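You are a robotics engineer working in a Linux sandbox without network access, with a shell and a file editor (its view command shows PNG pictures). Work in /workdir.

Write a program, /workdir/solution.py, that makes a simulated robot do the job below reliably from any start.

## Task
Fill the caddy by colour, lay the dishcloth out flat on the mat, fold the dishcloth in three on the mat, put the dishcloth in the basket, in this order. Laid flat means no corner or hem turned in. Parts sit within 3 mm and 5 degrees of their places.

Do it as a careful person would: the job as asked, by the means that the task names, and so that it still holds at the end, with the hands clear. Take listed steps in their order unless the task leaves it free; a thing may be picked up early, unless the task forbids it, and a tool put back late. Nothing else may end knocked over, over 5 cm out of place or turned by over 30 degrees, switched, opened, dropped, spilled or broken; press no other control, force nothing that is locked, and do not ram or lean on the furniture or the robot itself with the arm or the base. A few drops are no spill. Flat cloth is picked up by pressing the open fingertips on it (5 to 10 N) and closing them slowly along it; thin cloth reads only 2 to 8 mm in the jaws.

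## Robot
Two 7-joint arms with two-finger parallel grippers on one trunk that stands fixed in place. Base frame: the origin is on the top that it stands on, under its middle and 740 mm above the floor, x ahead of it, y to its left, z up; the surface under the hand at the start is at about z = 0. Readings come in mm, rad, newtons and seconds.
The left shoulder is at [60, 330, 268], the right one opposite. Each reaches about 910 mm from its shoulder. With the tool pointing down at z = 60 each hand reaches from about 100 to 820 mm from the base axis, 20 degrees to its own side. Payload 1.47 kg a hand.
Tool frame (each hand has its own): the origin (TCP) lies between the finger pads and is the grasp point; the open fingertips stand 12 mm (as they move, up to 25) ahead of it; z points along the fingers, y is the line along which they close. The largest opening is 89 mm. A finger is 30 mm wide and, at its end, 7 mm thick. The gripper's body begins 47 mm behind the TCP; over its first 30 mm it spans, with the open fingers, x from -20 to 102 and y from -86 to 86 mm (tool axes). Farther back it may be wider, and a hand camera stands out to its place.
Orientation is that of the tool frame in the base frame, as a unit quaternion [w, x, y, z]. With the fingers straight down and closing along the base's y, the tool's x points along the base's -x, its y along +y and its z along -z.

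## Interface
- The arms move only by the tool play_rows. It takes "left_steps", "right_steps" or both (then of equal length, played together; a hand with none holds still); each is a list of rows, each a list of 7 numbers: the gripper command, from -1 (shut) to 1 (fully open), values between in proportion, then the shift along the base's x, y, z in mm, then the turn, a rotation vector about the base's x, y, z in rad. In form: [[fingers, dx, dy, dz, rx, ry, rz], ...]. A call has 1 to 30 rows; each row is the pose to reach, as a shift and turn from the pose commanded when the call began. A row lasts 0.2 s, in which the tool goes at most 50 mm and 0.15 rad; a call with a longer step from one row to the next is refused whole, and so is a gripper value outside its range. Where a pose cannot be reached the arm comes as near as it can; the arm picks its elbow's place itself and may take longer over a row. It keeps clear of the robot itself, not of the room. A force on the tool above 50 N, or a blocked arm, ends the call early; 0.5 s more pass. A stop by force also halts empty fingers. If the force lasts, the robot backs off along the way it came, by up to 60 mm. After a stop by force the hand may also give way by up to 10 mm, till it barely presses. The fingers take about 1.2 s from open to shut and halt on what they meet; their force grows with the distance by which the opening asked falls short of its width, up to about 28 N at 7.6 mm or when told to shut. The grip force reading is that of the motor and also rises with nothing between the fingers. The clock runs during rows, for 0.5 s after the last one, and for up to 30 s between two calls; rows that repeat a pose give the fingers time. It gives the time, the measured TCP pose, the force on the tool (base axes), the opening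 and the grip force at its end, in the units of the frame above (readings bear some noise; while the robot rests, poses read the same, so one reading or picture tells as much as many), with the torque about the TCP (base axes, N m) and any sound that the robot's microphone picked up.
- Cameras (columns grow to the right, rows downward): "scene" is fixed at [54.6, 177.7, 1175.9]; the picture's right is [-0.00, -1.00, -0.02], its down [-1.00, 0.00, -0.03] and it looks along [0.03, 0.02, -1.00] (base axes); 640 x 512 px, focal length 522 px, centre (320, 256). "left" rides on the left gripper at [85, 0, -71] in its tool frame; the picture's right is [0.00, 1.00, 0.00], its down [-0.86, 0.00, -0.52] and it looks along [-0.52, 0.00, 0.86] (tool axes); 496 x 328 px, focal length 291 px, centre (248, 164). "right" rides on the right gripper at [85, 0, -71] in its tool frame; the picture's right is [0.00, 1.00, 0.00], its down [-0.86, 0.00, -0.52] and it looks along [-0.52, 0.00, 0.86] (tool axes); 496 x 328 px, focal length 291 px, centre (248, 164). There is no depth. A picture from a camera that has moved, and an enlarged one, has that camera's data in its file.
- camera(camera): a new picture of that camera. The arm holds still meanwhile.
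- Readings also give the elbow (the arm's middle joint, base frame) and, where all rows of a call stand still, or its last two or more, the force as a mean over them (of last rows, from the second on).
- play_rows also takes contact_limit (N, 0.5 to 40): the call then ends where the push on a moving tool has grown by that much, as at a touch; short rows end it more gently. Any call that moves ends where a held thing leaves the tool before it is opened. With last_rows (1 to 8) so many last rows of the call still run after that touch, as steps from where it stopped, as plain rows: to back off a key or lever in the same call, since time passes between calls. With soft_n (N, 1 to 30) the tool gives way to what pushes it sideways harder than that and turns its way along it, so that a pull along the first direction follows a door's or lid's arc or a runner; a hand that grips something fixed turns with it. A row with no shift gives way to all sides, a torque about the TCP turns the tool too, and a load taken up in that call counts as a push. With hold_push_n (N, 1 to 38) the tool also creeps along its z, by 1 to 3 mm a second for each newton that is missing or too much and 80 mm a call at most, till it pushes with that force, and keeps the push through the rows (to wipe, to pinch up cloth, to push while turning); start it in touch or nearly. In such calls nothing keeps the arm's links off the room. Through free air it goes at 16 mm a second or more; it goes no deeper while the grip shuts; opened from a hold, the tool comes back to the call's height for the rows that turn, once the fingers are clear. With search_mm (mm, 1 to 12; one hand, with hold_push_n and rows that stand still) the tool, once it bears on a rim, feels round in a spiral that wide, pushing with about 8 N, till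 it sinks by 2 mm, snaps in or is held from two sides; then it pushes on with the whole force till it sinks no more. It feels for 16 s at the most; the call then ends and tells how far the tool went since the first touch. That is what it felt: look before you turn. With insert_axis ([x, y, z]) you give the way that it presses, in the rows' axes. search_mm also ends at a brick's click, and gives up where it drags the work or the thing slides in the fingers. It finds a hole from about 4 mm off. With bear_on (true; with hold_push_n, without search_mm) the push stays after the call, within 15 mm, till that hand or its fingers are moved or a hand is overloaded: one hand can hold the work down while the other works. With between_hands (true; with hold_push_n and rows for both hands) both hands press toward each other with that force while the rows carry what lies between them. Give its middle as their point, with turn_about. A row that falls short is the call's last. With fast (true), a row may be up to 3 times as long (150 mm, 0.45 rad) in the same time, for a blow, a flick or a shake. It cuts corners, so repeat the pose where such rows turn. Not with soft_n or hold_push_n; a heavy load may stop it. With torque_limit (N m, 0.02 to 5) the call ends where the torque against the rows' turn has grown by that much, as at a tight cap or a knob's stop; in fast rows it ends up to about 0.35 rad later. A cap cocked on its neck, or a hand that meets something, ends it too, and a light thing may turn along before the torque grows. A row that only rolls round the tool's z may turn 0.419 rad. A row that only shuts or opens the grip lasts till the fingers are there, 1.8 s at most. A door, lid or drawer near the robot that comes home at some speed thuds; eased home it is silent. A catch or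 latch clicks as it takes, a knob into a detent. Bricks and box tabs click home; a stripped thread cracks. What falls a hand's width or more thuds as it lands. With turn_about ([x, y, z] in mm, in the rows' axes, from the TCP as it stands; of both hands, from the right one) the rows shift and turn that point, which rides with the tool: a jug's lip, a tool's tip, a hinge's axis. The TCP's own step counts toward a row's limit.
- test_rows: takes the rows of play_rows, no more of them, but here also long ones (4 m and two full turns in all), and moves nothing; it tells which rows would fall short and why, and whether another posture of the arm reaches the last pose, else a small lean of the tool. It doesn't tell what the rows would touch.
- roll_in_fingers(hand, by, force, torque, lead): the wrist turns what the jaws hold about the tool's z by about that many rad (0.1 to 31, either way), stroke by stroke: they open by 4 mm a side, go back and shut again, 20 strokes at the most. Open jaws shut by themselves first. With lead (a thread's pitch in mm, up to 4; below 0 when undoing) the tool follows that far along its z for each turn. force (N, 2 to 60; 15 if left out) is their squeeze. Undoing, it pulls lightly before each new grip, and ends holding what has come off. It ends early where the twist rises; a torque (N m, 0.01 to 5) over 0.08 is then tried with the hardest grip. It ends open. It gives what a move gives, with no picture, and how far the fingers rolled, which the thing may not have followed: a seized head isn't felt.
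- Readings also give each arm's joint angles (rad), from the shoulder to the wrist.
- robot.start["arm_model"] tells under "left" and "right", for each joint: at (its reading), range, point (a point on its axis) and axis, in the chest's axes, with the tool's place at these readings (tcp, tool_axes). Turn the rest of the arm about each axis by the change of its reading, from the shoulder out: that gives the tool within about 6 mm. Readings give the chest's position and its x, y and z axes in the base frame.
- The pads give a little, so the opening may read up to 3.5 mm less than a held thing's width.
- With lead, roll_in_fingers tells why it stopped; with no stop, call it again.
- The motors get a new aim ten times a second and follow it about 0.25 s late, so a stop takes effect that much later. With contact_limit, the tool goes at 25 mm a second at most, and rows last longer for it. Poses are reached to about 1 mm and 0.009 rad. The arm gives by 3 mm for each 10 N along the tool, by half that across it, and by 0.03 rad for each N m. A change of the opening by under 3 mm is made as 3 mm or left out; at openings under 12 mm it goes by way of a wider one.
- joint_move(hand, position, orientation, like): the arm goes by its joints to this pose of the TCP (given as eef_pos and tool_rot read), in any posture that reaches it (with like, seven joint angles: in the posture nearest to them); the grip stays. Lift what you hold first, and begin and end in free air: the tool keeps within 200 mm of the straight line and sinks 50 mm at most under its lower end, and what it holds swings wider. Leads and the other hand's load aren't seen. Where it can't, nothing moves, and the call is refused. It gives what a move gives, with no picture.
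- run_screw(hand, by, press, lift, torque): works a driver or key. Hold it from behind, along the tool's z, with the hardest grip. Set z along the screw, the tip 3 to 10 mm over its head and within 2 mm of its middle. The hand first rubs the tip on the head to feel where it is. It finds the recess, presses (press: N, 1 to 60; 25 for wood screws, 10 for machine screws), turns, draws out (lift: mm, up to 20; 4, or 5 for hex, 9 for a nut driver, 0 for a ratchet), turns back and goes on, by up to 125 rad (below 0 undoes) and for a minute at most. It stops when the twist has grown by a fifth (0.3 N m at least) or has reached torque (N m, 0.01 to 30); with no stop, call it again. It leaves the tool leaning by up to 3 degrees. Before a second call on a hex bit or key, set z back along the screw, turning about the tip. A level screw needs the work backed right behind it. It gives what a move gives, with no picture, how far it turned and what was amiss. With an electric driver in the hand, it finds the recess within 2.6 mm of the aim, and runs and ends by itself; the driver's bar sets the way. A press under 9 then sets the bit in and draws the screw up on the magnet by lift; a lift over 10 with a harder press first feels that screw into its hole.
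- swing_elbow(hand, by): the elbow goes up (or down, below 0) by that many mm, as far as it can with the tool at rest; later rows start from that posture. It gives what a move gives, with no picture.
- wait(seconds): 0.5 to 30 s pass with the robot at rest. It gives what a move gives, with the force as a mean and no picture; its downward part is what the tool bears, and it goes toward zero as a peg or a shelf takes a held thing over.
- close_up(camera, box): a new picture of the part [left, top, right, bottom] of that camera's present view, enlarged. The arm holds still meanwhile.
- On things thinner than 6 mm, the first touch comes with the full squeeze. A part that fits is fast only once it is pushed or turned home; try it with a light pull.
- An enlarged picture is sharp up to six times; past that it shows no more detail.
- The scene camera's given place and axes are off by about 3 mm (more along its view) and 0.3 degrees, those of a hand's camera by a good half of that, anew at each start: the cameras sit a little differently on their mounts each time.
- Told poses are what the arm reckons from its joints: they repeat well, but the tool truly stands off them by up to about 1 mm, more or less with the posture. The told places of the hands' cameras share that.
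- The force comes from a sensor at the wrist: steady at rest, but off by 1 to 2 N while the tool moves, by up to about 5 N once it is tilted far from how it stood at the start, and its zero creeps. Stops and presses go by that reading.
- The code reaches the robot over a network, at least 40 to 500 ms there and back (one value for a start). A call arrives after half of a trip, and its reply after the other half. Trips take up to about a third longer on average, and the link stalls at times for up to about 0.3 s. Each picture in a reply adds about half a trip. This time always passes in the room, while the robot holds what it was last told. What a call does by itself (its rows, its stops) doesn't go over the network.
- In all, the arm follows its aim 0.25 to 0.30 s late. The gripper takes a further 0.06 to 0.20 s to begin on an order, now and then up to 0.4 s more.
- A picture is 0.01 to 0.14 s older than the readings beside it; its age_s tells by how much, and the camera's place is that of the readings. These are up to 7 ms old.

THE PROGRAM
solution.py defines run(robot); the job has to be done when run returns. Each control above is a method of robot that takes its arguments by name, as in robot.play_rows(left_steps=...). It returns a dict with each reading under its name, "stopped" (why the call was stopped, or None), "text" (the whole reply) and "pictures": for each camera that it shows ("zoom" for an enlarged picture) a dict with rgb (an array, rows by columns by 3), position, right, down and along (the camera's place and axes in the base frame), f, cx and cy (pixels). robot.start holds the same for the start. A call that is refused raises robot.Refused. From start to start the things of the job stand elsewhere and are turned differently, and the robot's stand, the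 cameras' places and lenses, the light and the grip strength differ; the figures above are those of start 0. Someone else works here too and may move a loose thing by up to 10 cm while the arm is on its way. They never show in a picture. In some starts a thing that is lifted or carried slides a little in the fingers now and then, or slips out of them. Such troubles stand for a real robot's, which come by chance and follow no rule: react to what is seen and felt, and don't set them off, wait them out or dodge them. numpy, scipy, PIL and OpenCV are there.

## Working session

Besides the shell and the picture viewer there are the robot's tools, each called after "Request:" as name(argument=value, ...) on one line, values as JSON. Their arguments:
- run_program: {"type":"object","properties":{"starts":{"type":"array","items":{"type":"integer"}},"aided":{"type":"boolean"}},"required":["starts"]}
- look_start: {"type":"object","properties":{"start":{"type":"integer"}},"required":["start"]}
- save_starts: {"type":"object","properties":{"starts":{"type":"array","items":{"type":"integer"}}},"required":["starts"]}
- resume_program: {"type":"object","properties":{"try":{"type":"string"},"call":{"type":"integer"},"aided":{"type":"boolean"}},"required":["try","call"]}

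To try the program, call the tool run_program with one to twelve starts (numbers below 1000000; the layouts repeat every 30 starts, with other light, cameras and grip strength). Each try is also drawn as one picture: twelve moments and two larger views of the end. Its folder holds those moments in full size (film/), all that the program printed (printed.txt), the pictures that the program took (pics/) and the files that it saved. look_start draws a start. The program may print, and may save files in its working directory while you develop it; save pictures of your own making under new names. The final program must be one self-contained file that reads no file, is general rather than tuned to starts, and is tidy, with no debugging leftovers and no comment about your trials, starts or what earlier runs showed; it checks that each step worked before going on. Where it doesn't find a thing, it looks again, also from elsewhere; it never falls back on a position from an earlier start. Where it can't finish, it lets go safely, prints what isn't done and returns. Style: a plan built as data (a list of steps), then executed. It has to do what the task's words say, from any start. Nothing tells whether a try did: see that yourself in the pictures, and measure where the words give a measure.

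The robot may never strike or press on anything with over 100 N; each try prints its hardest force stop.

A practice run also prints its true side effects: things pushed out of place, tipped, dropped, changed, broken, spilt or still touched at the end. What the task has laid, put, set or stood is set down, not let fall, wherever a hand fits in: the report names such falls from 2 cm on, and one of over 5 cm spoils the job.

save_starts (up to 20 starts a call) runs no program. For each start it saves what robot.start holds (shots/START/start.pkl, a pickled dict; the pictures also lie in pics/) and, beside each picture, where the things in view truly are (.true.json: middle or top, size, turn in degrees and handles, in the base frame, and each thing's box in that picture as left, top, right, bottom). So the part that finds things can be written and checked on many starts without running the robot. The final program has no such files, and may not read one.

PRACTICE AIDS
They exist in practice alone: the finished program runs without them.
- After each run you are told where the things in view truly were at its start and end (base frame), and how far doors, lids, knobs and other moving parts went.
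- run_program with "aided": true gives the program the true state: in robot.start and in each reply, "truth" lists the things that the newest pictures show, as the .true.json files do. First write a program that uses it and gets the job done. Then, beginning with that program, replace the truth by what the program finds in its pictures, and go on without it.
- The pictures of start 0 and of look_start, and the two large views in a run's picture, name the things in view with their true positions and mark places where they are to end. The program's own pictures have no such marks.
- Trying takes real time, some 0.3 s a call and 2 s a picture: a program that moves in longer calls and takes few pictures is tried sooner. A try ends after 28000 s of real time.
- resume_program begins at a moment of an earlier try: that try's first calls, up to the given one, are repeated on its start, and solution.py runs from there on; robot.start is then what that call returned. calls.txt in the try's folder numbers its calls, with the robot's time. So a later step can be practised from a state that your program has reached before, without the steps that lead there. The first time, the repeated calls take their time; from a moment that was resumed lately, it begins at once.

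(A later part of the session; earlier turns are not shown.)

```bash
cd /workdir; sed -n 1,420p solution.py
```

```text
"""Fills the tea caddy by colour, spreads the dishcloth on the mat, folds it in three and lays it in the basket.

PLAN, at the end, lists the steps. Each is an action and a check by camera, and is repeated until the check holds.
Lengths are in mm and angles in degrees, in the robot's base frame.
"""
import collections
import itertools
import math

import cv2
import numpy as np
from scipy import ndimage as ndi
from scipy.sparse.csgraph import shortest_path
from scipy.spatial.transform import Rotation

HANDS = ('left', 'right')
ARM_BASE = {'left': np.array([60.0, 330.0]), 'right': np.array([60.0, -330.0])}
SHOULDER_Z = 268
TIP = 25                      # fingertips ahead of the TCP
OPEN_SHORTER = 13             # by so much less when the jaws are wide open
WRIST = 272                   # wrist centre behind the fingertips
WRIST_OFFSET = 76
OPEN = 89
POINTING_DOWN = Rotation.from_quat([0, 1, 0, 0])


# ---------------------------------------------------------------- geometry

def unit(degrees):
    return np.array([math.cos(math.radians(degrees)), math.sin(math.radians(degrees))])


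def heading(v):
    return math.degrees(math.atan2(v[1], v[0]))


def length(v):
    return float(np.linalg.norm(v))


def left_of(v):
    return np.array([-v[1], v[0]])


def pose(xy, z, yaw, lean=(0, 0)):
    """Where the fingertips are, in mm, and how the hand is turned, in degrees.

    At yaw 0 the jaws close along y and the camera is on the side of -x. The fingers point
    toward the lean.
    """
    return np.array([xy[0], xy[1], z, yaw, lean[0], lean[1]], float)


def lean_rotation(lean):
    return Rotation.from_rotvec(np.radians([lean[1], -lean[0], 0]))


def tool_frame(p):
    turn = lean_rotation(p[4:]) * Rotation.from_euler('z', p[3], degrees=True) * POINTING_DOWN
    return p[:3] - turn.apply([0, 0, TIP]), turn


def view_pose(xy, height, yaw):
    """The pose in which the hand's camera looks straight down on xy."""
    return pose(np.asarray(xy) + 23 * unit(yaw), height - 126, yaw, -31 * unit(yaw))


def within_reach(hand, p):
    """The pose, leaned as far as it takes to reach it with the elbow clear of the wall behind."""
    out = p[:2] - ARM_BASE[hand]
    radius = length(out)
    out = out / radius
    extra = np.array(sorted(np.arange(-45, 60, 0.5), key=abs))
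    inward, across = np.radians(extra - p[4:] @ out), math.radians(p[4:] @ left_of(out))
    wrist_out = np.hypot(radius + WRIST * np.sin(inward), WRIST * math.sin(across)) - WRIST_OFFSET * np.cos(inward)
    wrist_up = p[2] + WRIST * np.cos(np.hypot(inward, across)) + WRIST_OFFSET * np.sin(inward) - SHOULDER_Z
    nearest = np.interp(wrist_up, [20, 150], [175, np.interp(abs(heading(out)), [60, 72], [245, 110])])
    fits = (wrist_out >= nearest) & (np.hypot(wrist_out, wrist_up) < 625)
    return np.r_[p[:4], p[4:] - extra[np.argmax(fits)] * out]


def can_pinch(hand, xy, slack=0):
    """Whether the hand reaches a place on the table with its fingers pointing straight down."""
    return 280 - slack < length(xy - ARM_BASE[hand]) < 680 + slack


def rows_between(first, second, mm, degrees=7.5):
    """How many rows of at most so many mm and degrees lead from some poses to others."""
    way = second - first
    return math.ceil(max(np.linalg.norm(way[:, :3], axis=1).max() / mm, np.linalg.norm(way[:, 3:], axis=1).max() / degrees))


def way_round(start, goal, obstacles, clearance):
    """The corners of the shortest way to a goal that keeps clear of some points, or None."""
    obstacles = np.array(obstacles)
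    corners = [point + 1.15 * clearance * unit(angle) for point in obstacles for angle in range(0, 360, 45)]
    low = np.minimum(start, goal) - [10, 5]
    points = np.array([start, goal] + [point for point in corners if (point > low).all()])
    needed = np.minimum(clearance, np.linalg.norm(points[:2, None] - obstacles, axis=2).min(0) - 1)
    shares = np.linspace(0, 1, 60)[:, None, None]
    costs = [[length(b - a) + 20 if (np.linalg.norm(a + shares * (b - a) - obstacles, axis=2) > needed).all() else 0
              for b in points] for a in points]
    before = shortest_path(np.array(costs), indices=1, return_predecessors=True)[1]
    way = [0]
    while before[way[-1]] >= 0:
        way.append(before[way[-1]])
    return list(points[way[1:]]) or None


def yaw_margin(hand, xy, yaw):
    """Degrees that the last wrist joint has left at this yaw."""
    return 170 - abs(yaw - heading(np.asarray(xy) - ARM_BASE[hand]) + 180)


def best_yaw(hand, stations, present, period=180):
    """The offset, in whole periods, that suits a series of (place, yaw) best."""
    def cost(offset):
        margin = min(yaw_margin(hand, xy, yaw + offset) for xy, yaw in stations)
        camera = min(length(xy - 95 * unit(yaw + offset) - base) for xy, yaw in stations for base in ARM_BASE.values())
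        return 20 * max(0, 15 - margin) + 20 * max(0, 150 - camera) + abs(stations[0][1] + offset - present)
    return min(range(-720, 540, period), key=cost)


# ---------------------------------------------------------------- motion

class Arms:
    """Both arms, moved by fingertip poses."""

    def __init__(self, robot):
        self.robot = robot
        self.readings = dict(robot.start)
        self.opening = {hand: OPEN for hand in HANDS}
        self.yaw = {hand: 0.0 for hand in HANDS}

    def note(self, reply):
        self.readings.update(reply)
        return reply

    def frame(self, hand):
        w, x, y, z = self.readings[hand + '_tool_rot']
        return np.array(self.readings[hand + '_eef_pos'], float), Rotation.from_quat([x, y, z, w])

    def pose(self, hand):
        tcp, turn = self.frame(hand)
        along = turn.apply([0, 0, 1.0])
        sideways = length(along[:2])
        lean = along[:2] / max(sideways, 1e-9) * math.degrees(math.atan2(sideways, -along[2]))
        yaw = heading((lean_rotation(lean).inv() * turn).apply([-1.0, 0, 0]))
        return np.r_[tcp + TIP * along, yaw + 360 * round((self.yaw[hand] - yaw) / 360), lean]

    def gap(self, hand):
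        return self.readings[hand + '_finger_gap']

    def raised(self, hand, by):
        return self.pose(hand) + [0, 0, by, 0, 0, 0]

    def poses(self, hands):
        return np.array([self.pose(hand) for hand in hands])

    def rows(self, ways, step):
        """Poses, one per row and hand, that lead the hands together through their waypoints."""
        here = self.poses(ways)
        rows = [here]
        for there in np.array(list(ways.values())).transpose(1, 0, 2):
            fine = [np.array([within_reach(hand, p) for hand, p in zip(ways, sample)])
                    for sample in np.linspace(here, there, max(rows_between(here, there, 4, 1), 1) + 1)[1:]]
            for sample, following in zip(fine, fine[1:] + [None]):
                if following is None or rows_between(rows[-1], following, step) > 1:
                    rows += list(np.linspace(rows[-1], sample, max(rows_between(rows[-1], sample, step), 1) + 1)[1:])
            here = there
        return rows[1:]

    def row(self, hand, opening, p):
        (tcp, turn), (goal, goal_turn) = self.frame(hand), tool_frame(p)
        return [2 * opening / OPEN - 1, *(goal - tcp).tolist(), *(goal_turn * turn.inv()).as_rotvec().tolist()]

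    def reaches(self, hand, *poses):
        rows = [self.row(hand, self.opening[hand], p) for p in poses]
        return 'fall short' not in self.robot.test_rows(**{hand + '_steps': rows})['text']

    def move(self, ways, step=44, opening=None, shutting=False, pause=0, rest=0, **options):
        """Takes each hand through its list of poses. Returns why it stopped early, or None.

        The jaws go to their opening at once, or shut evenly on the way.
        """
        rows = self.rows(ways, step)
        shares = np.linspace(1, 0, len(rows) + 1)[1:] if shutting else []
        rows = [self.poses(ways)] * pause + rows + rows[-1:] * rest
        start = dict(self.opening)
        if shutting or opening is not None:
            self.opening.update(dict.fromkeys(ways, opening or 0))
        while rows:
            here = self.poses(ways)
            lead = list(np.linspace(here, rows[0], rows_between(here, rows[0], 47, 8) + 1)[1:-1])[:20]
            batch, rows = lead + rows[:30 - len(lead)], rows[30 - len(lead):]
            steps = {}
            for i, hand in enumerate(ways):
                openings = itertools.chain(np.multiply(shares, start[hand]).tolist(), itertools.repeat(self.opening[hand]))
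                steps[hand + '_steps'] = [self.row(hand, gap, row[i]) for gap, row in zip(openings, batch)]
                self.yaw[hand] = batch[len(batch) // 2][i][3]
            stopped = self.note(self.robot.play_rows(**steps, **options))['stopped']
            self.yaw.update({hand: self.pose(hand)[3] for hand in ways})
            if stopped:
                return stopped
        return None

    def go(self, hand, *poses, **options):
        return self.move({hand: poses}, **options)

    def swing(self, hand, goal):
        """Takes an arm to a pose by its joints, its elbow straight back from the hand. Returns why not, or None."""
        tcp, turn = tool_frame(within_reach(hand, goal))
        bearing = math.radians(heading(goal[:2] - ARM_BASE[hand]))
        posture = [-bearing if hand == 'left' else bearing, -0.6, 0, 2, 0, 1.7, math.radians(goal[3] + 180) - bearing]
        try:
            reply = self.robot.joint_move(hand=hand, position=tcp.tolist(), like=posture,
                                          orientation=np.roll(turn.as_quat(), 1).tolist())
        except self.robot.Refused as refusal:
            return str(refusal)
        self.yaw[hand] = goal[3]
        return self.note(reply)['stopped']

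    def centre_elbow(self, hand):
        """Brings an elbow that has drifted to one side back over its arm's base."""
        if abs(self.readings[hand + '_joint angles'][2]) > 0.4:
            self.swing(hand, self.pose(hand))

    def jaws(self, hands, openings, **options):
        """Takes the jaws through these openings, one a row, with the hands at rest."""
        rows = [[2 * float(opening) / OPEN - 1, 0, 0, 0, 0, 0, 0] for opening in openings]
        self.opening.update(dict.fromkeys(hands, float(openings[-1])))
        return self.note(self.robot.play_rows(**{hand + '_steps': rows for hand in hands}, **options))['stopped']

    def picture(self, hand):
        return self.note(self.robot.camera(camera=hand))['pictures'][hand]


# ---------------------------------------------------------------- seeing

# Colours are (log red/green, log green/blue), with each camera's cast taken out by the mat's green.
MAT_GREEN = np.array([-0.42, 0.26])
CADDY_WOOD = np.array([0.23, 0.47])
WICKER = np.array([0.22, 0.46])

FINGER_DEPTH = 100            # from a hand's camera to its fingers
TABLE_EDGE = 500
MAT_TOP = 3
CLOTH_LENGTH, CLOTH_WIDTH = 420, 300
TIN_RADIUS, TIN_HEIGHT = 20, 72
CADDY_SIZE, CADDY_TOP = (300, 88), 28
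HOLE_RADIUS, HOLE_PITCH, HOLE_ROW, LABEL_ROW = 21, 58, -12, 28
BASKET_SIZE, BASKET_RIM, BASKET_FLOOR = (370, 210), 42, 8

Corner = collections.namedtuple('Corner', 'point outward angle')


def blurred(image, sigma):
    return cv2.GaussianBlur(np.asarray(image, np.float32), (0, 0), sigma)


def disc(radius):
    return cv2.getStructuringElement(cv2.MORPH_ELLIPSE, (2 * radius + 1,) * 2)


def grown(mask, radius):
    return cv2.dilate(mask.astype(np.uint8), disc(radius)) > 0


def shrunk(mask, radius):
    return cv2.erode(mask.astype(np.uint8), disc(radius)) > 0


def largest_part(mask, weight=None):
    labels, count = ndi.label(mask)
    if not count:
        return mask
    return labels == 1 + np.argmax(ndi.sum(mask if weight is None else weight, labels, range(1, count + 1)))


def colours(picture):
    """Log brightness and the two colour ratios of each pixel."""
    logs = np.log(blurred(picture['rgb'], 0.7) + 4)
    return np.dstack([logs.mean(2), logs[..., 0] - logs[..., 1], logs[..., 1] - logs[..., 2]])


def colour_cast(picture):
    """The camera's cast, from a picture that shows a good part of the mat."""
    ratios = colours(picture)[..., 1:]
    green = ratios[..., 0] < np.percentile(ratios[..., 0], 3) + 0.12
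    return np.median(ratios[green], axis=0) - MAT_GREEN


def project(picture, points):
    rays = np.asarray(points, float) - picture['position']
    scale = picture['f'] / np.maximum(rays @ picture['along'], 1e-6)
    return np.stack([picture['cx'] + scale * (rays @ picture['right']),
                     picture['cy'] + scale * (rays @ picture['down'])], -1)


def own_fingers(picture):
    """The near-black shapes that reach into a hand camera's picture from its lower edge."""
    brightness = blurred(picture['rgb'], 1.5).max(2)
    redness = colours(picture)[..., 1]
    low = (np.arange(len(brightness))[:, None] - picture['cy']) / picture['f'] > 0.08
    dark = (brightness < 0.36 * np.percentile(brightness, 90)) & low & (redness > -0.2) & (redness < 0.5)
    labels = ndi.label(grown(shrunk(dark, 3), 3))[0]
    return grown(np.isin(labels, labels[-1][labels[-1] > 0]), 4)


def anchored(picture, tcp):
    """A hand camera's picture with its place shifted sideways so that the fingers stand evenly about the TCP."""
    low = slice(int(picture['cy'] + 0.14 * picture['f']), None)
    brightness = np.log(blurred(picture['rgb'], 0.8).max(2) + 10)
    edges = (abs(cv2.Sobel(brightness, -1, 1, 0)) * own_fingers(picture))[low]
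    shifts = np.arange(-24, 25)
    match = np.array([(edges * np.roll(edges[:, ::-1], shift, 1)).sum() for shift in shifts])
    weights = np.maximum(match - 0.85 * match.max(), 1e-9)
    middle = (shifts @ weights / weights.sum() + edges.shape[1]) / 2 - picture['cx']
    position, right = np.array(picture['position']), np.array(picture['right'])
    return dict(picture, position=position + right * ((tcp - position) @ right - FINGER_DEPTH * middle / picture['f']))


def has_slid(before, after):
    """Whether the thing between the fingers has shifted; one of two bands of it may be hidden."""
    x, y, f = int(before['cx']), int(before['cy']), before['f']
    def detail(picture, top, bottom, margin):
        grey = np.log(blurred(picture['rgb'], 1).mean(2) + 15)
        return (grey - blurred(grey, 6))[y + int(top * f) - margin:y + int(bottom * f) + margin,
                                         x - int(0.09 * f) - margin:x + int(0.09 * f) + margin]
    match = max((cv2.matchTemplate(detail(after, *band, 12), detail(before, *band, 0), cv2.TM_CCOEFF_NORMED)
                 for band in ((0.03, 0.2), (0.17, 0.45))), key=np.max)
    return match.max() < 0.5 or length(np.subtract(np.unravel_index(match.argmax(), match.shape), 12)) > 4


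class Plan:
    """A picture redrawn as a plan of the level z, a cell a millimetre; rows run along x."""

    def __init__(self, picture, cast, middle, half_size, z):
        self.origin = np.round(np.asarray(middle, float) - half_size)
        self.xy = self.origin + np.indices(2 * np.broadcast_to(half_size, 2) + 1).transpose(1, 2, 0)
        pixels = project(picture, np.dstack([self.xy, np.full(self.xy.shape[:2], z)])).astype(np.float32) - 0.5
        redraw = lambda image: cv2.remap(image.astype(np.float32), pixels, None, cv2.INTER_LINEAR)
        self.seen = redraw(~own_fingers(picture)) > 0.99
        self.colour = redraw(colours(picture) - np.r_[0, cast])

    def at(self, image, points):
        cells = np.moveaxis(np.asarray(points, float) - self.origin, -1, 0)
        if image.ndim == 3:
            return np.stack([ndi.map_coordinates(layer, cells, order=1) for layer in np.moveaxis(image, 2, 0)], -1)
        return ndi.map_coordinates(image.astype(np.float32), cells, order=1)

    def likeness(self, ratios, tolerance):
        return np.exp(-((self.colour[..., 1:] - ratios) ** 2).sum(2) / tolerance ** 2) * self.seen


def fit_shape(plan, likeness, shape, reach, angles):
    """Where a shape (weights over its own coordinates) fits best: middle, long axis and fit from 0 to 1."""
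    coarse = blurred(likeness, 1)[::2, ::2]
    cells = np.indices((reach + 1,) * 2).transpose(1, 2, 0) * 2.0 - reach
    def fit(angle):
        weights = shape(cells @ unit(angle), cells @ unit(angle + 90)).astype(np.float32)
        scores = cv2.filter2D(coarse, -1, weights / weights[weights > 0].sum(), borderType=cv2.BORDER_CONSTANT)
        return float(scores.max()), angle, np.unravel_index(scores.argmax(), scores.shape)
    rough = max(map(fit, angles))[1]
    score, angle, cell = max(map(fit, rough + np.arange(-3, 3.1, 0.5)))
    return plan.origin + 2 * np.array(cell), unit(angle), score


def circle(radius):
    """An outline, as 36 points and their outward directions."""
    outward = np.array([unit(angle) for angle in range(0, 360, 10)])
    return radius * outward, outward


def oblong(angle):
    """The outline of a tin that lies on its side."""
    axes = np.array([unit(angle), unit(angle + 90)])
    sides = [((u, side * TIN_RADIUS), (0, side)) for side in (-1, 1) for u in np.linspace(-30, 30, 12)]
    ends = [((side * TIN_HEIGHT / 2, v), (side, 0)) for side in (-1, 1) for v in np.linspace(-14, 14, 6)]
    return tuple(np.array(part) @ axes for part in zip(*sides, *ends))


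def contrasts(plan, middles, outline, blur=2):
    """The contrasts across an outline that is laid round each of these middles, the weakest first."""
    points, outward = outline
    inner, outer = (plan.at(plan.colour, middles[:, None] + points + side * outward) for side in (-blur, blur))
    return np.sort(np.linalg.norm(inner - outer, axis=2), axis=1)


def centre_outline(plan, near, outline, within):
    """The middle, within so many mm of a point, round which an outline is clearest; roughly, then finely."""
    for reach, pitch, blur, counted in ((within, 1.0, 2, slice(4, 26)), (3, 0.25, 1, slice(12, None))):
        steps = np.arange(-reach, reach + pitch / 2, pitch)
        middles = near + np.array(list(itertools.product(steps, steps)))
        near = middles[np.argmax(contrasts(plan, middles, outline, blur)[:, counted].mean(1))]
    return near


def find_slots(plan, row=None):
    """The caddy's holes, each as its middle and the place and colour of its label; plan at the caddy's top.

    A full caddy looks much the same when turned round, so the direction of its row is given once it is known.
    """
    def shape(along, across):
        board = (abs(along) < CADDY_SIZE[0] / 2) & (abs(across) < CADDY_SIZE[1] / 2)
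        around = (abs(along) < CADDY_SIZE[0] / 2 + 10) & (abs(across) < CADDY_SIZE[1] / 2 + 10) & ~board
        from_hole = abs((along + HOLE_PITCH / 2) % HOLE_PITCH - HOLE_PITCH / 2)
        hole = np.hypot(from_hole, across - HOLE_ROW) < HOLE_RADIUS
        label = board & (from_hole < 23) & (abs(across - LABEL_ROW) < 13)
        return 1.0 * (board & ~hole & ~label) - around - label
    angles = range(0, 360, 5) if row is None else heading(row) + np.arange(-60, 61, 5)
    middle, axis, fit = fit_shape(plan, plan.likeness(CADDY_WOOD, 0.16), shape, 176, angles)
    if fit < 0.25:
        return []
    slots = []
    for i in range(-2, 3):
        column = middle + i * HOLE_PITCH * axis
        margins = [[column + u * axis + (LABEL_ROW + side * v) * left_of(axis) for u in range(-14, 15, 2)]
                   for side in (-1, 1) for v in range(6, 13)]
        colour = max(np.median(plan.at(plan.colour, margins), axis=1), key=lambda c: length(c[1:] - CADDY_WOOD))
```

```bash
cd /workdir; sed -n 420,800p solution.py
```

```text
        colour = max(np.median(plan.at(plan.colour, margins), axis=1), key=lambda c: length(c[1:] - CADDY_WOOD))
        slots.append((column + HOLE_ROW * left_of(axis), column + LABEL_ROW * left_of(axis), colour))
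    return slots


def tin_likeness(plan, label_colour):
    """How much each cell has the colour of a label, in sun or shade, where a tin can be."""
    hue = label_colour[1:] * (length(label_colour[1:]) > 0.25)
    palest = np.clip(0.7 - 0.8 * (plan.colour[..., 0] - label_colour[0]), 0.55, 0.9)
    strength = np.clip(plan.colour[..., 1:] @ hue / (hue @ hue + 1e-6), palest, 2)
    like = plan.likeness(strength[..., None] * hue, 0.16 + 0.15 * strength * length(hue))
    free = np.min([np.linalg.norm(plan.xy - base, axis=2) for base in (*ARM_BASE.values(), (0, 0))], axis=0) > 65
    return like * free * (plan.xy[..., 0] < TABLE_EDGE + 8)


def disc_mean(image, radius):
    weights = disc(radius).astype(np.float32)
    return cv2.filter2D(image.astype(np.float32), -1, weights / weights.sum())


def find_tin(plan, label_colour):
    """The middle of the lid that has this label's colour, or None; plan at the lids' level."""
    brightness = plan.colour[..., 0]
    like = tin_likeness(plan, label_colour) * np.exp(-((brightness - label_colour[0] - 0.1) / 1.2) ** 4)
    fit = disc_mean(like, 14) * np.exp(-disc_mean((brightness - blurred(brightness, 3)) ** 2, 14) / 0.08 ** 2)
    candidates = ((fit > 0.4) & shrunk(plan.seen, TIN_RADIUS))[::2, ::2]
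    middles, fit = plan.xy[::2, ::2][candidates], fit[::2, ::2][candidates]
    scores = fit * np.minimum(contrasts(plan, middles, circle(TIN_RADIUS))[:, 4:13].mean(1), 0.3)
    if scores.max(initial=0) < 0.155:
        return None
    return centre_outline(plan, middles[np.argmax(scores)], circle(TIN_RADIUS), 3)


def find_fallen_tin(plan, label_colour, label):
    """The middle of a tin that lies on its side and the way to its lid, or None; plan at its axis."""
    like = tin_likeness(plan, label_colour) * (plan.colour[..., 0] < label_colour[0] + 0.7)
    fit = disc_mean(like, 17)
    candidates = ((fit > 0.3) & shrunk(plan.seen, TIN_RADIUS) & (np.linalg.norm(plan.xy - label, axis=2) > 25))[::3, ::3]
    middles, fit = plan.xy[::3, ::3][candidates], fit[::3, ::3][candidates]
    angles = np.arange(0, 180, 10)
    scores = np.array([fit * contrasts(plan, middles, oblong(angle))[:, 5:18].mean(1) for angle in angles])
    if scores.max(initial=0) < 0.1:
        return None
    turn, place = np.unravel_index(scores.argmax(), scores.shape)
    fits = [(centre_outline(plan, middles[place], oblong(angle), 4), angle) for angle in angles[turn] + np.arange(-6, 7, 3)]
    middle, angle = max(fits, key=lambda f: contrasts(plan, f[0][None], oblong(f[1]))[0, 4:26].mean())
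    ends = plan.at(disc_mean(like, 5), [[middle + side * 29 * unit(angle) + v * unit(angle + 90) for v in (-8, 0, 8)]
                                        for side in (1, -1)]).mean(1)
    return middle, unit(angle + 180 * np.argmax(ends))


def find_basket(plan):
    """The basket's middle and long axis (pointing away from the robot), or None; plan at its rim."""
    def shape(along, across):
        outside = np.maximum(abs(along) - BASKET_SIZE[0] / 2, abs(across) - BASKET_SIZE[1] / 2)
        return 1.0 * ((outside > -14) & (outside < 0)) - ((outside > 0) & (outside < 12))
    middle, axis, fit = fit_shape(plan, plan.likeness(WICKER, 0.25), shape, 232, range(-90, 90, 4))
    return (middle, axis) if fit > 0.2 else None


def find_mat(plan):
    """The mat's lowest and highest x and y, or None."""
    green = largest_part(grown(shrunk(plan.likeness(MAT_GREEN, 0.2) > 0.5, 2), 2) | cloth_mask(plan))
    green &= plan.colour[..., 1] < -0.25
    if green.sum() < 20000:
        return None
    return np.percentile(plan.xy[green], [0.1, 99.9], axis=0)


def find_table_edge(plan):
    """The x at which the table gives way to the darker floor; plan at the table's top."""
    bare = shrunk(plan.seen, 3) & ~grown(cloth_mask(plan), 25) & (abs(plan.xy[..., 0] - TABLE_EDGE) < 20)
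    darkening = -np.gradient(plan.colour[..., 0], axis=0) * bare
    return plan.origin[0] + np.argmax(darkening.sum(1))


def cloth_mask(plan):
    """The red and white cloth, told from the mat by its redness and from wood by its lack of yellow."""
    red, yellow = plan.colour[..., 1], blurred(plan.colour[..., 2], 1)
    on_table = (plan.xy[..., 0] < TABLE_EDGE - 4) & (np.linalg.norm(plan.xy - ARM_BASE['left'], axis=2) > 72)
    not_green = plan.seen & on_table & (red > -0.2)
    like = not_green & (yellow < 0.125 + 0.13 * np.clip(red, 0, 1.2)) & (yellow > -0.12)
    checks = like & (red > 0.2)
    like |= not_green & grown(like, 2) & grown(red < -0.3, 3)
    like = shrunk(grown(like, 1), 1) & grown(shrunk(checks, 2), 28)
    labels, count = ndi.label(grown(shrunk(like, 1), 1))
    if not count:
        return labels > 0
    sizes = np.minimum(*(ndi.sum(part, labels, range(1, count + 1)) for part in (checks, red < 0.45)))
    return ndi.binary_fill_holes(labels == 1 + np.argmax(sizes)) & (sizes.max() > 300)


class Sheet:
    """The cloth as seen in a plan."""

    def __init__(self, plan):
        self.plan, self.mask = plan, cloth_mask(plan)
        self.points = plan.xy[self.mask]
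        self.on_table = self.points[self.points[:, 0] < TABLE_EDGE - 20]
        self.area = len(self.points) / (CLOTH_LENGTH * CLOTH_WIDTH)

    def tips(self):
        """The corners of the outline, as far as it lies on the table; each is judged by the cloth within 45 mm."""
        if not len(self.on_table):
            return []
        tips = []
        for point in cv2.approxPolyDP(cv2.convexHull(self.on_table.astype(np.int32)), 7, True)[:, 0].astype(float):
            near = self.points[np.linalg.norm(self.points - point, axis=1) < 45]
            tips.append(Corner(point, unit(heading(point - near.mean(0))), 360 * len(near) / (math.pi * 45 ** 2)))
        return tips

    def tip_near(self, point, outward):
        """The tip of the cloth that stands out in a direction, in the neighbourhood of a point."""
        beyond = np.maximum(np.linalg.norm(self.on_table - point, axis=1) - 15, 0)
        return self.on_table[np.argmax(self.on_table @ outward - 0.4 * beyond)]

    def weave_offset(self, point, direction):
        """By how many degrees the checks near a point are turned from a direction, from -45 to 45."""
        near = shrunk(self.mask, 4) & (np.linalg.norm(self.plan.xy - point, axis=2) < 75)
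        along_x, along_y = np.gradient(blurred(self.plan.colour[..., 1], 1.5))
        slope = (along_x + 1j * along_y)[near]
        weave = math.degrees(np.angle((slope ** 4 / np.maximum(abs(slope), 1e-9) ** 2).sum())) / 4
        return (weave - heading(direction) + 45) % 90 - 45

    def edge_point(self, near, inward):
        """Where a line that runs inward through a point first meets the cloth."""
        line = near + np.arange(-25.0, 40)[:, None] * inward
        return line[np.argmax(self.plan.at(self.mask, line) > 0.5)]

    def spreading_corners(self, tried):
        """A right and a left corner to hang the cloth by, or None; the middles of the last spans are given.

        Best are the ends of a long hem that faces away. A short span leaves an end turned over,
        which only the longest span shakes out.
        """
        def cost(pair):
            span = pair[1].point - pair[0].point
            beyond = ((self.points - pair[0].point) @ left_of(span) < 0).mean()
            covered = abs(self.weave_offset(pair[0].point + span / 2 + left_of(span) / 20, span))
            least, most = sorted(abs(self.weave_offset(corner.point, span)) for corner in pair)
            blunt = sum(max(0, corner.angle - 110) for corner in pair)
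            size = max((400 - length(span)) / 4, 0, (length(span) - 440) / 4)
            return 90 * beyond + covered + least + 0.3 * most + blunt + size + abs(heading(span) - 90) / 4
        def can_be_held(right, left):
            span = left.point - right.point
            return (length(span) > 190 and -10 < heading(span) < 145 and can_pinch('right', right.point)
                    and (can_pinch('left', left.point) or right.point[0] > 250 and heading(span) > 80))
        width = lambda pair: length(pair[1].point - pair[0].point)
        repeats = lambda pair: sum(length((pair[0].point + pair[1].point) / 2 - middle) < 60 for middle in tried)
        pairs = [pair for pair in itertools.permutations([tip for tip in self.tips() if tip.angle < 145], 2) if can_be_held(*pair)]
        if not pairs:
            return None
        best = min(pairs, key=cost)
        if width(best) < (CLOTH_LENGTH - 35 if repeats(best) else CLOTH_WIDTH + 5):
            best = max(pairs, key=width)
        return best if repeats(best) < 4 else None

    def direction(self):
        return (cv2.minAreaRect(self.points.astype(np.float32))[2] + 45) % 90 - 45

    def corners(self):
        """Near right, far right, far left, near left."""
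        return [self.points[np.argmax(self.points @ unit(self.direction() + diagonal))] for diagonal in (-135, -45, 45, 135)]

    def bluntness(self):
        """The cloth's area within 20 mm of the bluntest corner's tip; a square corner has 400 square mm."""
        depths = [self.points @ unit(self.direction() + diagonal) for diagonal in (-135, -45, 45, 135)]
        return max((depth > depth.max() - 20).sum() for depth in depths)

    def extents(self):
        """The cloth's size from near to far, and from side to side, each at several places."""
        u, v = self.points @ unit(self.direction()), self.points @ unit(self.direction() + 90)
        def across(a, b):
            return np.array([np.ptp(a[abs(b - level) < 2]) for level in np.linspace(b.min() + 30, b.max() - 30, 11)])
        return across(u, v), across(v, u)

    def share_within(self, middle, axis, size):
        offsets = (self.points - middle) @ np.array([axis, left_of(axis)]).T
        return (abs(offsets) < np.divide(size, 2)).all(1).sum() / max(len(offsets), 1)

    def matches(self, plan):
        """Whether another plan shows the cloth in the same place; a raised hem seems shifted from close by."""
        differs = (cloth_mask(plan) != (self.plan.at(self.mask, plan.xy) > 0.5)) & plan.seen
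        return shrunk(differs, 10).sum() < 300


# ---------------------------------------------------------------- the job

class Setback(Exception):
    """A step did not go as planned and has to be begun anew."""


class Job:
    """The arms, and what has been seen so far."""

    def __init__(self, robot):
        self.arms = Arms(robot)
        self.cast = {}
        self.row = None
        self.mat = None
        self.sheet = None
        self.doubted = False
        self.spans_tried = []
        self.overhang = OVERHANG

    def survey(self, hand, xy, yaw, height=540):
        """A picture from straight above xy; it has to show a part of the mat."""
        self.arms.go(hand, view_pose(xy, height, yaw), opening=OPEN)
        picture = self.arms.picture(hand)
        self.cast[hand] = colour_cast(picture)
        return picture

    def close_look(self, hand, middle, half_size, z):
        picture = anchored(self.arms.picture(hand), self.arms.frame(hand)[0])
        return Plan(picture, self.cast[hand], middle, half_size, z)


# ---------------------------------------------------------------- the caddy

TIN_VIEWS = [((280, -160), -270), ((340, -90), -255), ((240, -90), -275), ((220, -150), -262)]
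RIGHT_ASIDE = pose((400, -480), 350, -60)
LID_EDGE = TIN_HEIGHT - 1.5
TIN_GRIP = 27                 # fingertips above the foot of a held tin
TIN_OPENING = 62
OVER_TINS = 120
LOOK_FROM = 90                # fingertips above what is looked at closely


class Tin:
    """A tin, standing or lying along an axis, and the hole that has its colour."""

    def __init__(self, hole, label, colour, place, axis):
        self.hole, self.label, self.colour, self.place, self.axis = hole, label, colour, place, axis

    def is_home(self):
        return self.axis is None and length(self.place - self.hole) < 12


def see_tins(job, xy, yaw):
    """The tins that show from above xy."""
    picture = job.survey('left', xy, yaw)
    tops, lids, lying = (Plan(picture, job.cast['left'], (230, -130), (290, 290), z) for z in (CADDY_TOP, TIN_HEIGHT, TIN_RADIUS))
    tins = []
    for hole, label, colour in find_slots(tops, job.row):
        place = find_tin(lids, colour)
        found = find_fallen_tin(lying, colour, label) if place is None else (place, None)
        tins += [Tin(hole, label, colour, *found)] if found else []
    return tins


def survey_caddy(job):
    """The five tins. One that is partly hidden may seem to lie, so a lying one is looked at from a second place."""
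    job.arms.go('right', RIGHT_ASIDE)
    sightings = []
    for view in TIN_VIEWS:
        tins = see_tins(job, *view)
        job.arms.centre_elbow('left')
        if len(tins) == 5:
            job.row = unit(heading(tins[-1].hole - tins[0].hole))
            sightings.append(tins)
            if len(sightings) == 2 or all(tin.axis is None for tin in tins):
                break
    if not sightings:
        raise Setback('the caddy and its five tins are not all in sight')
    return sightings[-1]


def is_cramped(place, margin=0):
    """Whether the robot's post or its right arm is in the way of an upright left hand."""
    return min(place[0] - 72, (place - ARM_BASE['right']) @ unit(48) - 145) < margin


def hover(arms, xy, z, yaw):
    arms.go('left', pose((max(xy[0], 130), xy[1]), z, yaw), opening=TIN_OPENING)


def holds_tin(arms):
    return abs(arms.gap('left') - 2 * TIN_RADIUS + 1) < 4


def lower_and_let_go(arms, place, lowest):
    """Lowers the left hand until what it holds bears on something, opens it and lifts it clear."""
    arms.go('left', np.r_[place, lowest, arms.pose('left')[3:]], contact_limit=4)
    arms.jaws(['left'], [TIN_OPENING - 6])
    arms.go('left', arms.raised('left', max(20, OVER_TINS - arms.pose('left')[2])))


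def stand_up(job, tin, others):
    """Takes a lying tin by its sides and stands it on the mat."""
    arms = job.arms
    yaw = heading(tin.axis) + 180
    yaw += best_yaw('left', [(tin.place, yaw)], -180, 360)
    hover(arms, tin.place - 25 * tin.axis, TIN_HEIGHT + LOOK_FROM, yaw)
    found = find_fallen_tin(job.close_look('left', tin.place, 110, TIN_RADIUS), tin.colour, tin.label)
    if not found:
        raise Setback('a lying tin is no longer where it was')
    grip, yaw = found[0] + 12 * found[1], heading(found[1]) + 180
    yaw += best_yaw('left', [(grip, yaw)], arms.yaw['left'], 360)
    arms.go('left', pose(grip, 130, yaw), pose(grip, 90, yaw))
    arms.go('left', pose(grip, -3, yaw), contact_limit=4)
    arms.go('left', arms.raised('left', 4))
    arms.jaws(['left'], [0])
    spots = [job.mat[0] + [x, 60] for x in (240, 170, 310)]
    spot = max(spots, key=lambda spot: min(130, *(length(spot - other) for other in others)))
    side = heading(spot - ARM_BASE['left']) - 270
    if not holds_tin(arms) or arms.go('left', arms.raised('left', 85), pose(spot, 90, side), pose(spot, 75, side, -82 * unit(side))):
        arms.jaws(['left'], [TIN_OPENING])
        arms.go('left', pose(arms.pose('left')[:2], 160, arms.yaw['left']))
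        raise Setback('a lying tin was not held')
    lower_and_let_go(arms, spot, 30)
    arms.go('left', pose(spot, 200, side))
    tin.place, tin.axis = spot + 22 * unit(side), None


def bring_out(job, tin):
    """Reaches in aslant for a tin that stands close to the robot, and stands it beside the mat."""
    arms, spot = job.arms, job.mat[0] + [20, -37]
    lookout = np.array([135, max(tin.place[1], -160)])
    hover(arms, lookout, TIN_HEIGHT + LOOK_FROM, np.clip(heading(lookout - tin.place), 0, 65) - 180)
    place = find_tin(job.close_look('left', tin.place, 130, LID_EDGE), tin.colour)
    if place is None or not is_cramped(place, 10):
        raise Setback('a tin is no longer where it was')
    to_arm = unit(heading(ARM_BASE['right'] - place))
    for spare, lean, yaw in itertools.product((10, 0), (14, 26), (-180, -205, -230, -255, -155, -130, -112)):
        at = lambda xy, z: pose(xy + 0.4 * lean * unit(yaw), z, yaw, lean * unit(yaw))
        way_in, way_out = [at(spot, OVER_TINS), at(place, 95), at(place, 42)], [at(place, 52), at(spot, 52)]
        if arms.reaches('left', *way_in, at(place + spare * to_arm, 95), *way_out):
            break
    else:
        raise Setback('a tin stands out of reach')
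    if not arms.go('left', *way_in, contact_limit=4):
        arms.jaws(['left'], [0])
    if not holds_tin(arms) or arms.go('left', *way_out, contact_limit=4) or not holds_tin(arms):
        arms.jaws(['left'], [TIN_OPENING])
        arms.go('left', at(arms.pose('left')[:2], 95), way_in[0])
        raise Setback('a tin could not be brought out')
    lower_and_let_go(arms, way_out[-1][:2], 38)
    tin.place = spot


def grip_yaw(tin, others):
    """A yaw at which the fingers come down clear of the other tins."""
    def room(yaw):
        fingers = [tin + side * 42 * unit(yaw + 90) for side in (-1, 1)]
        return min([length(finger - other) for finger in fingers for other in others] + [44])
    return max((-180, -205, -155, -230, -130, -270), key=room)


def grip_tin(job, tin, others):
    """Closes the left hand on a standing tin; returns where its middle is, ahead of the fingers."""
    arms = job.arms
    for _ in range(5):
        yaw = grip_yaw(tin.place, others)
        hover(arms, tin.place, TIN_HEIGHT + LOOK_FROM, yaw)
        expected, tin.place = tin.place, find_tin(job.close_look('left', tin.place, 130, LID_EDGE), tin.colour)
        if tin.place is None or is_cramped(tin.place, -10):
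            raise Setback('a tin is no longer where it was')
        if length(tin.place - expected) > 15:
            continue
        arms.go('left', pose(tin.place, TIN_HEIGHT + 20, yaw))
        again = find_tin(job.close_look('left', tin.place, 130, LID_EDGE), tin.colour)
        if again is not None and length(again - tin.place) > 6:
            tin.place = again
            continue
        blocked = arms.go('left', pose(tin.place, TIN_GRIP, yaw), contact_limit=4)
        if blocked and arms.pose('left')[2] < CADDY_TOP + 5:
            blocked = arms.go('left', arms.raised('left', 4))
        if not blocked:
            arms.jaws(['left'], [0])
            if holds_tin(arms):
                return (tin.place - arms.pose('left')[:2]) @ unit(yaw)
            arms.jaws(['left'], [TIN_OPENING])
        arms.go('left', arms.raised('left', OVER_TINS - arms.pose('left')[2]))
    raise Setback('a tin could not be gripped')


def tin_route(start, goal, yaw, others):
    """Poses, from the present one on, that lead a held tin just over the caddy's top and round the others.

    One of them lies where the tin first overlaps the caddy, so that a tin that has slid down cannot push it far.
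    """
```

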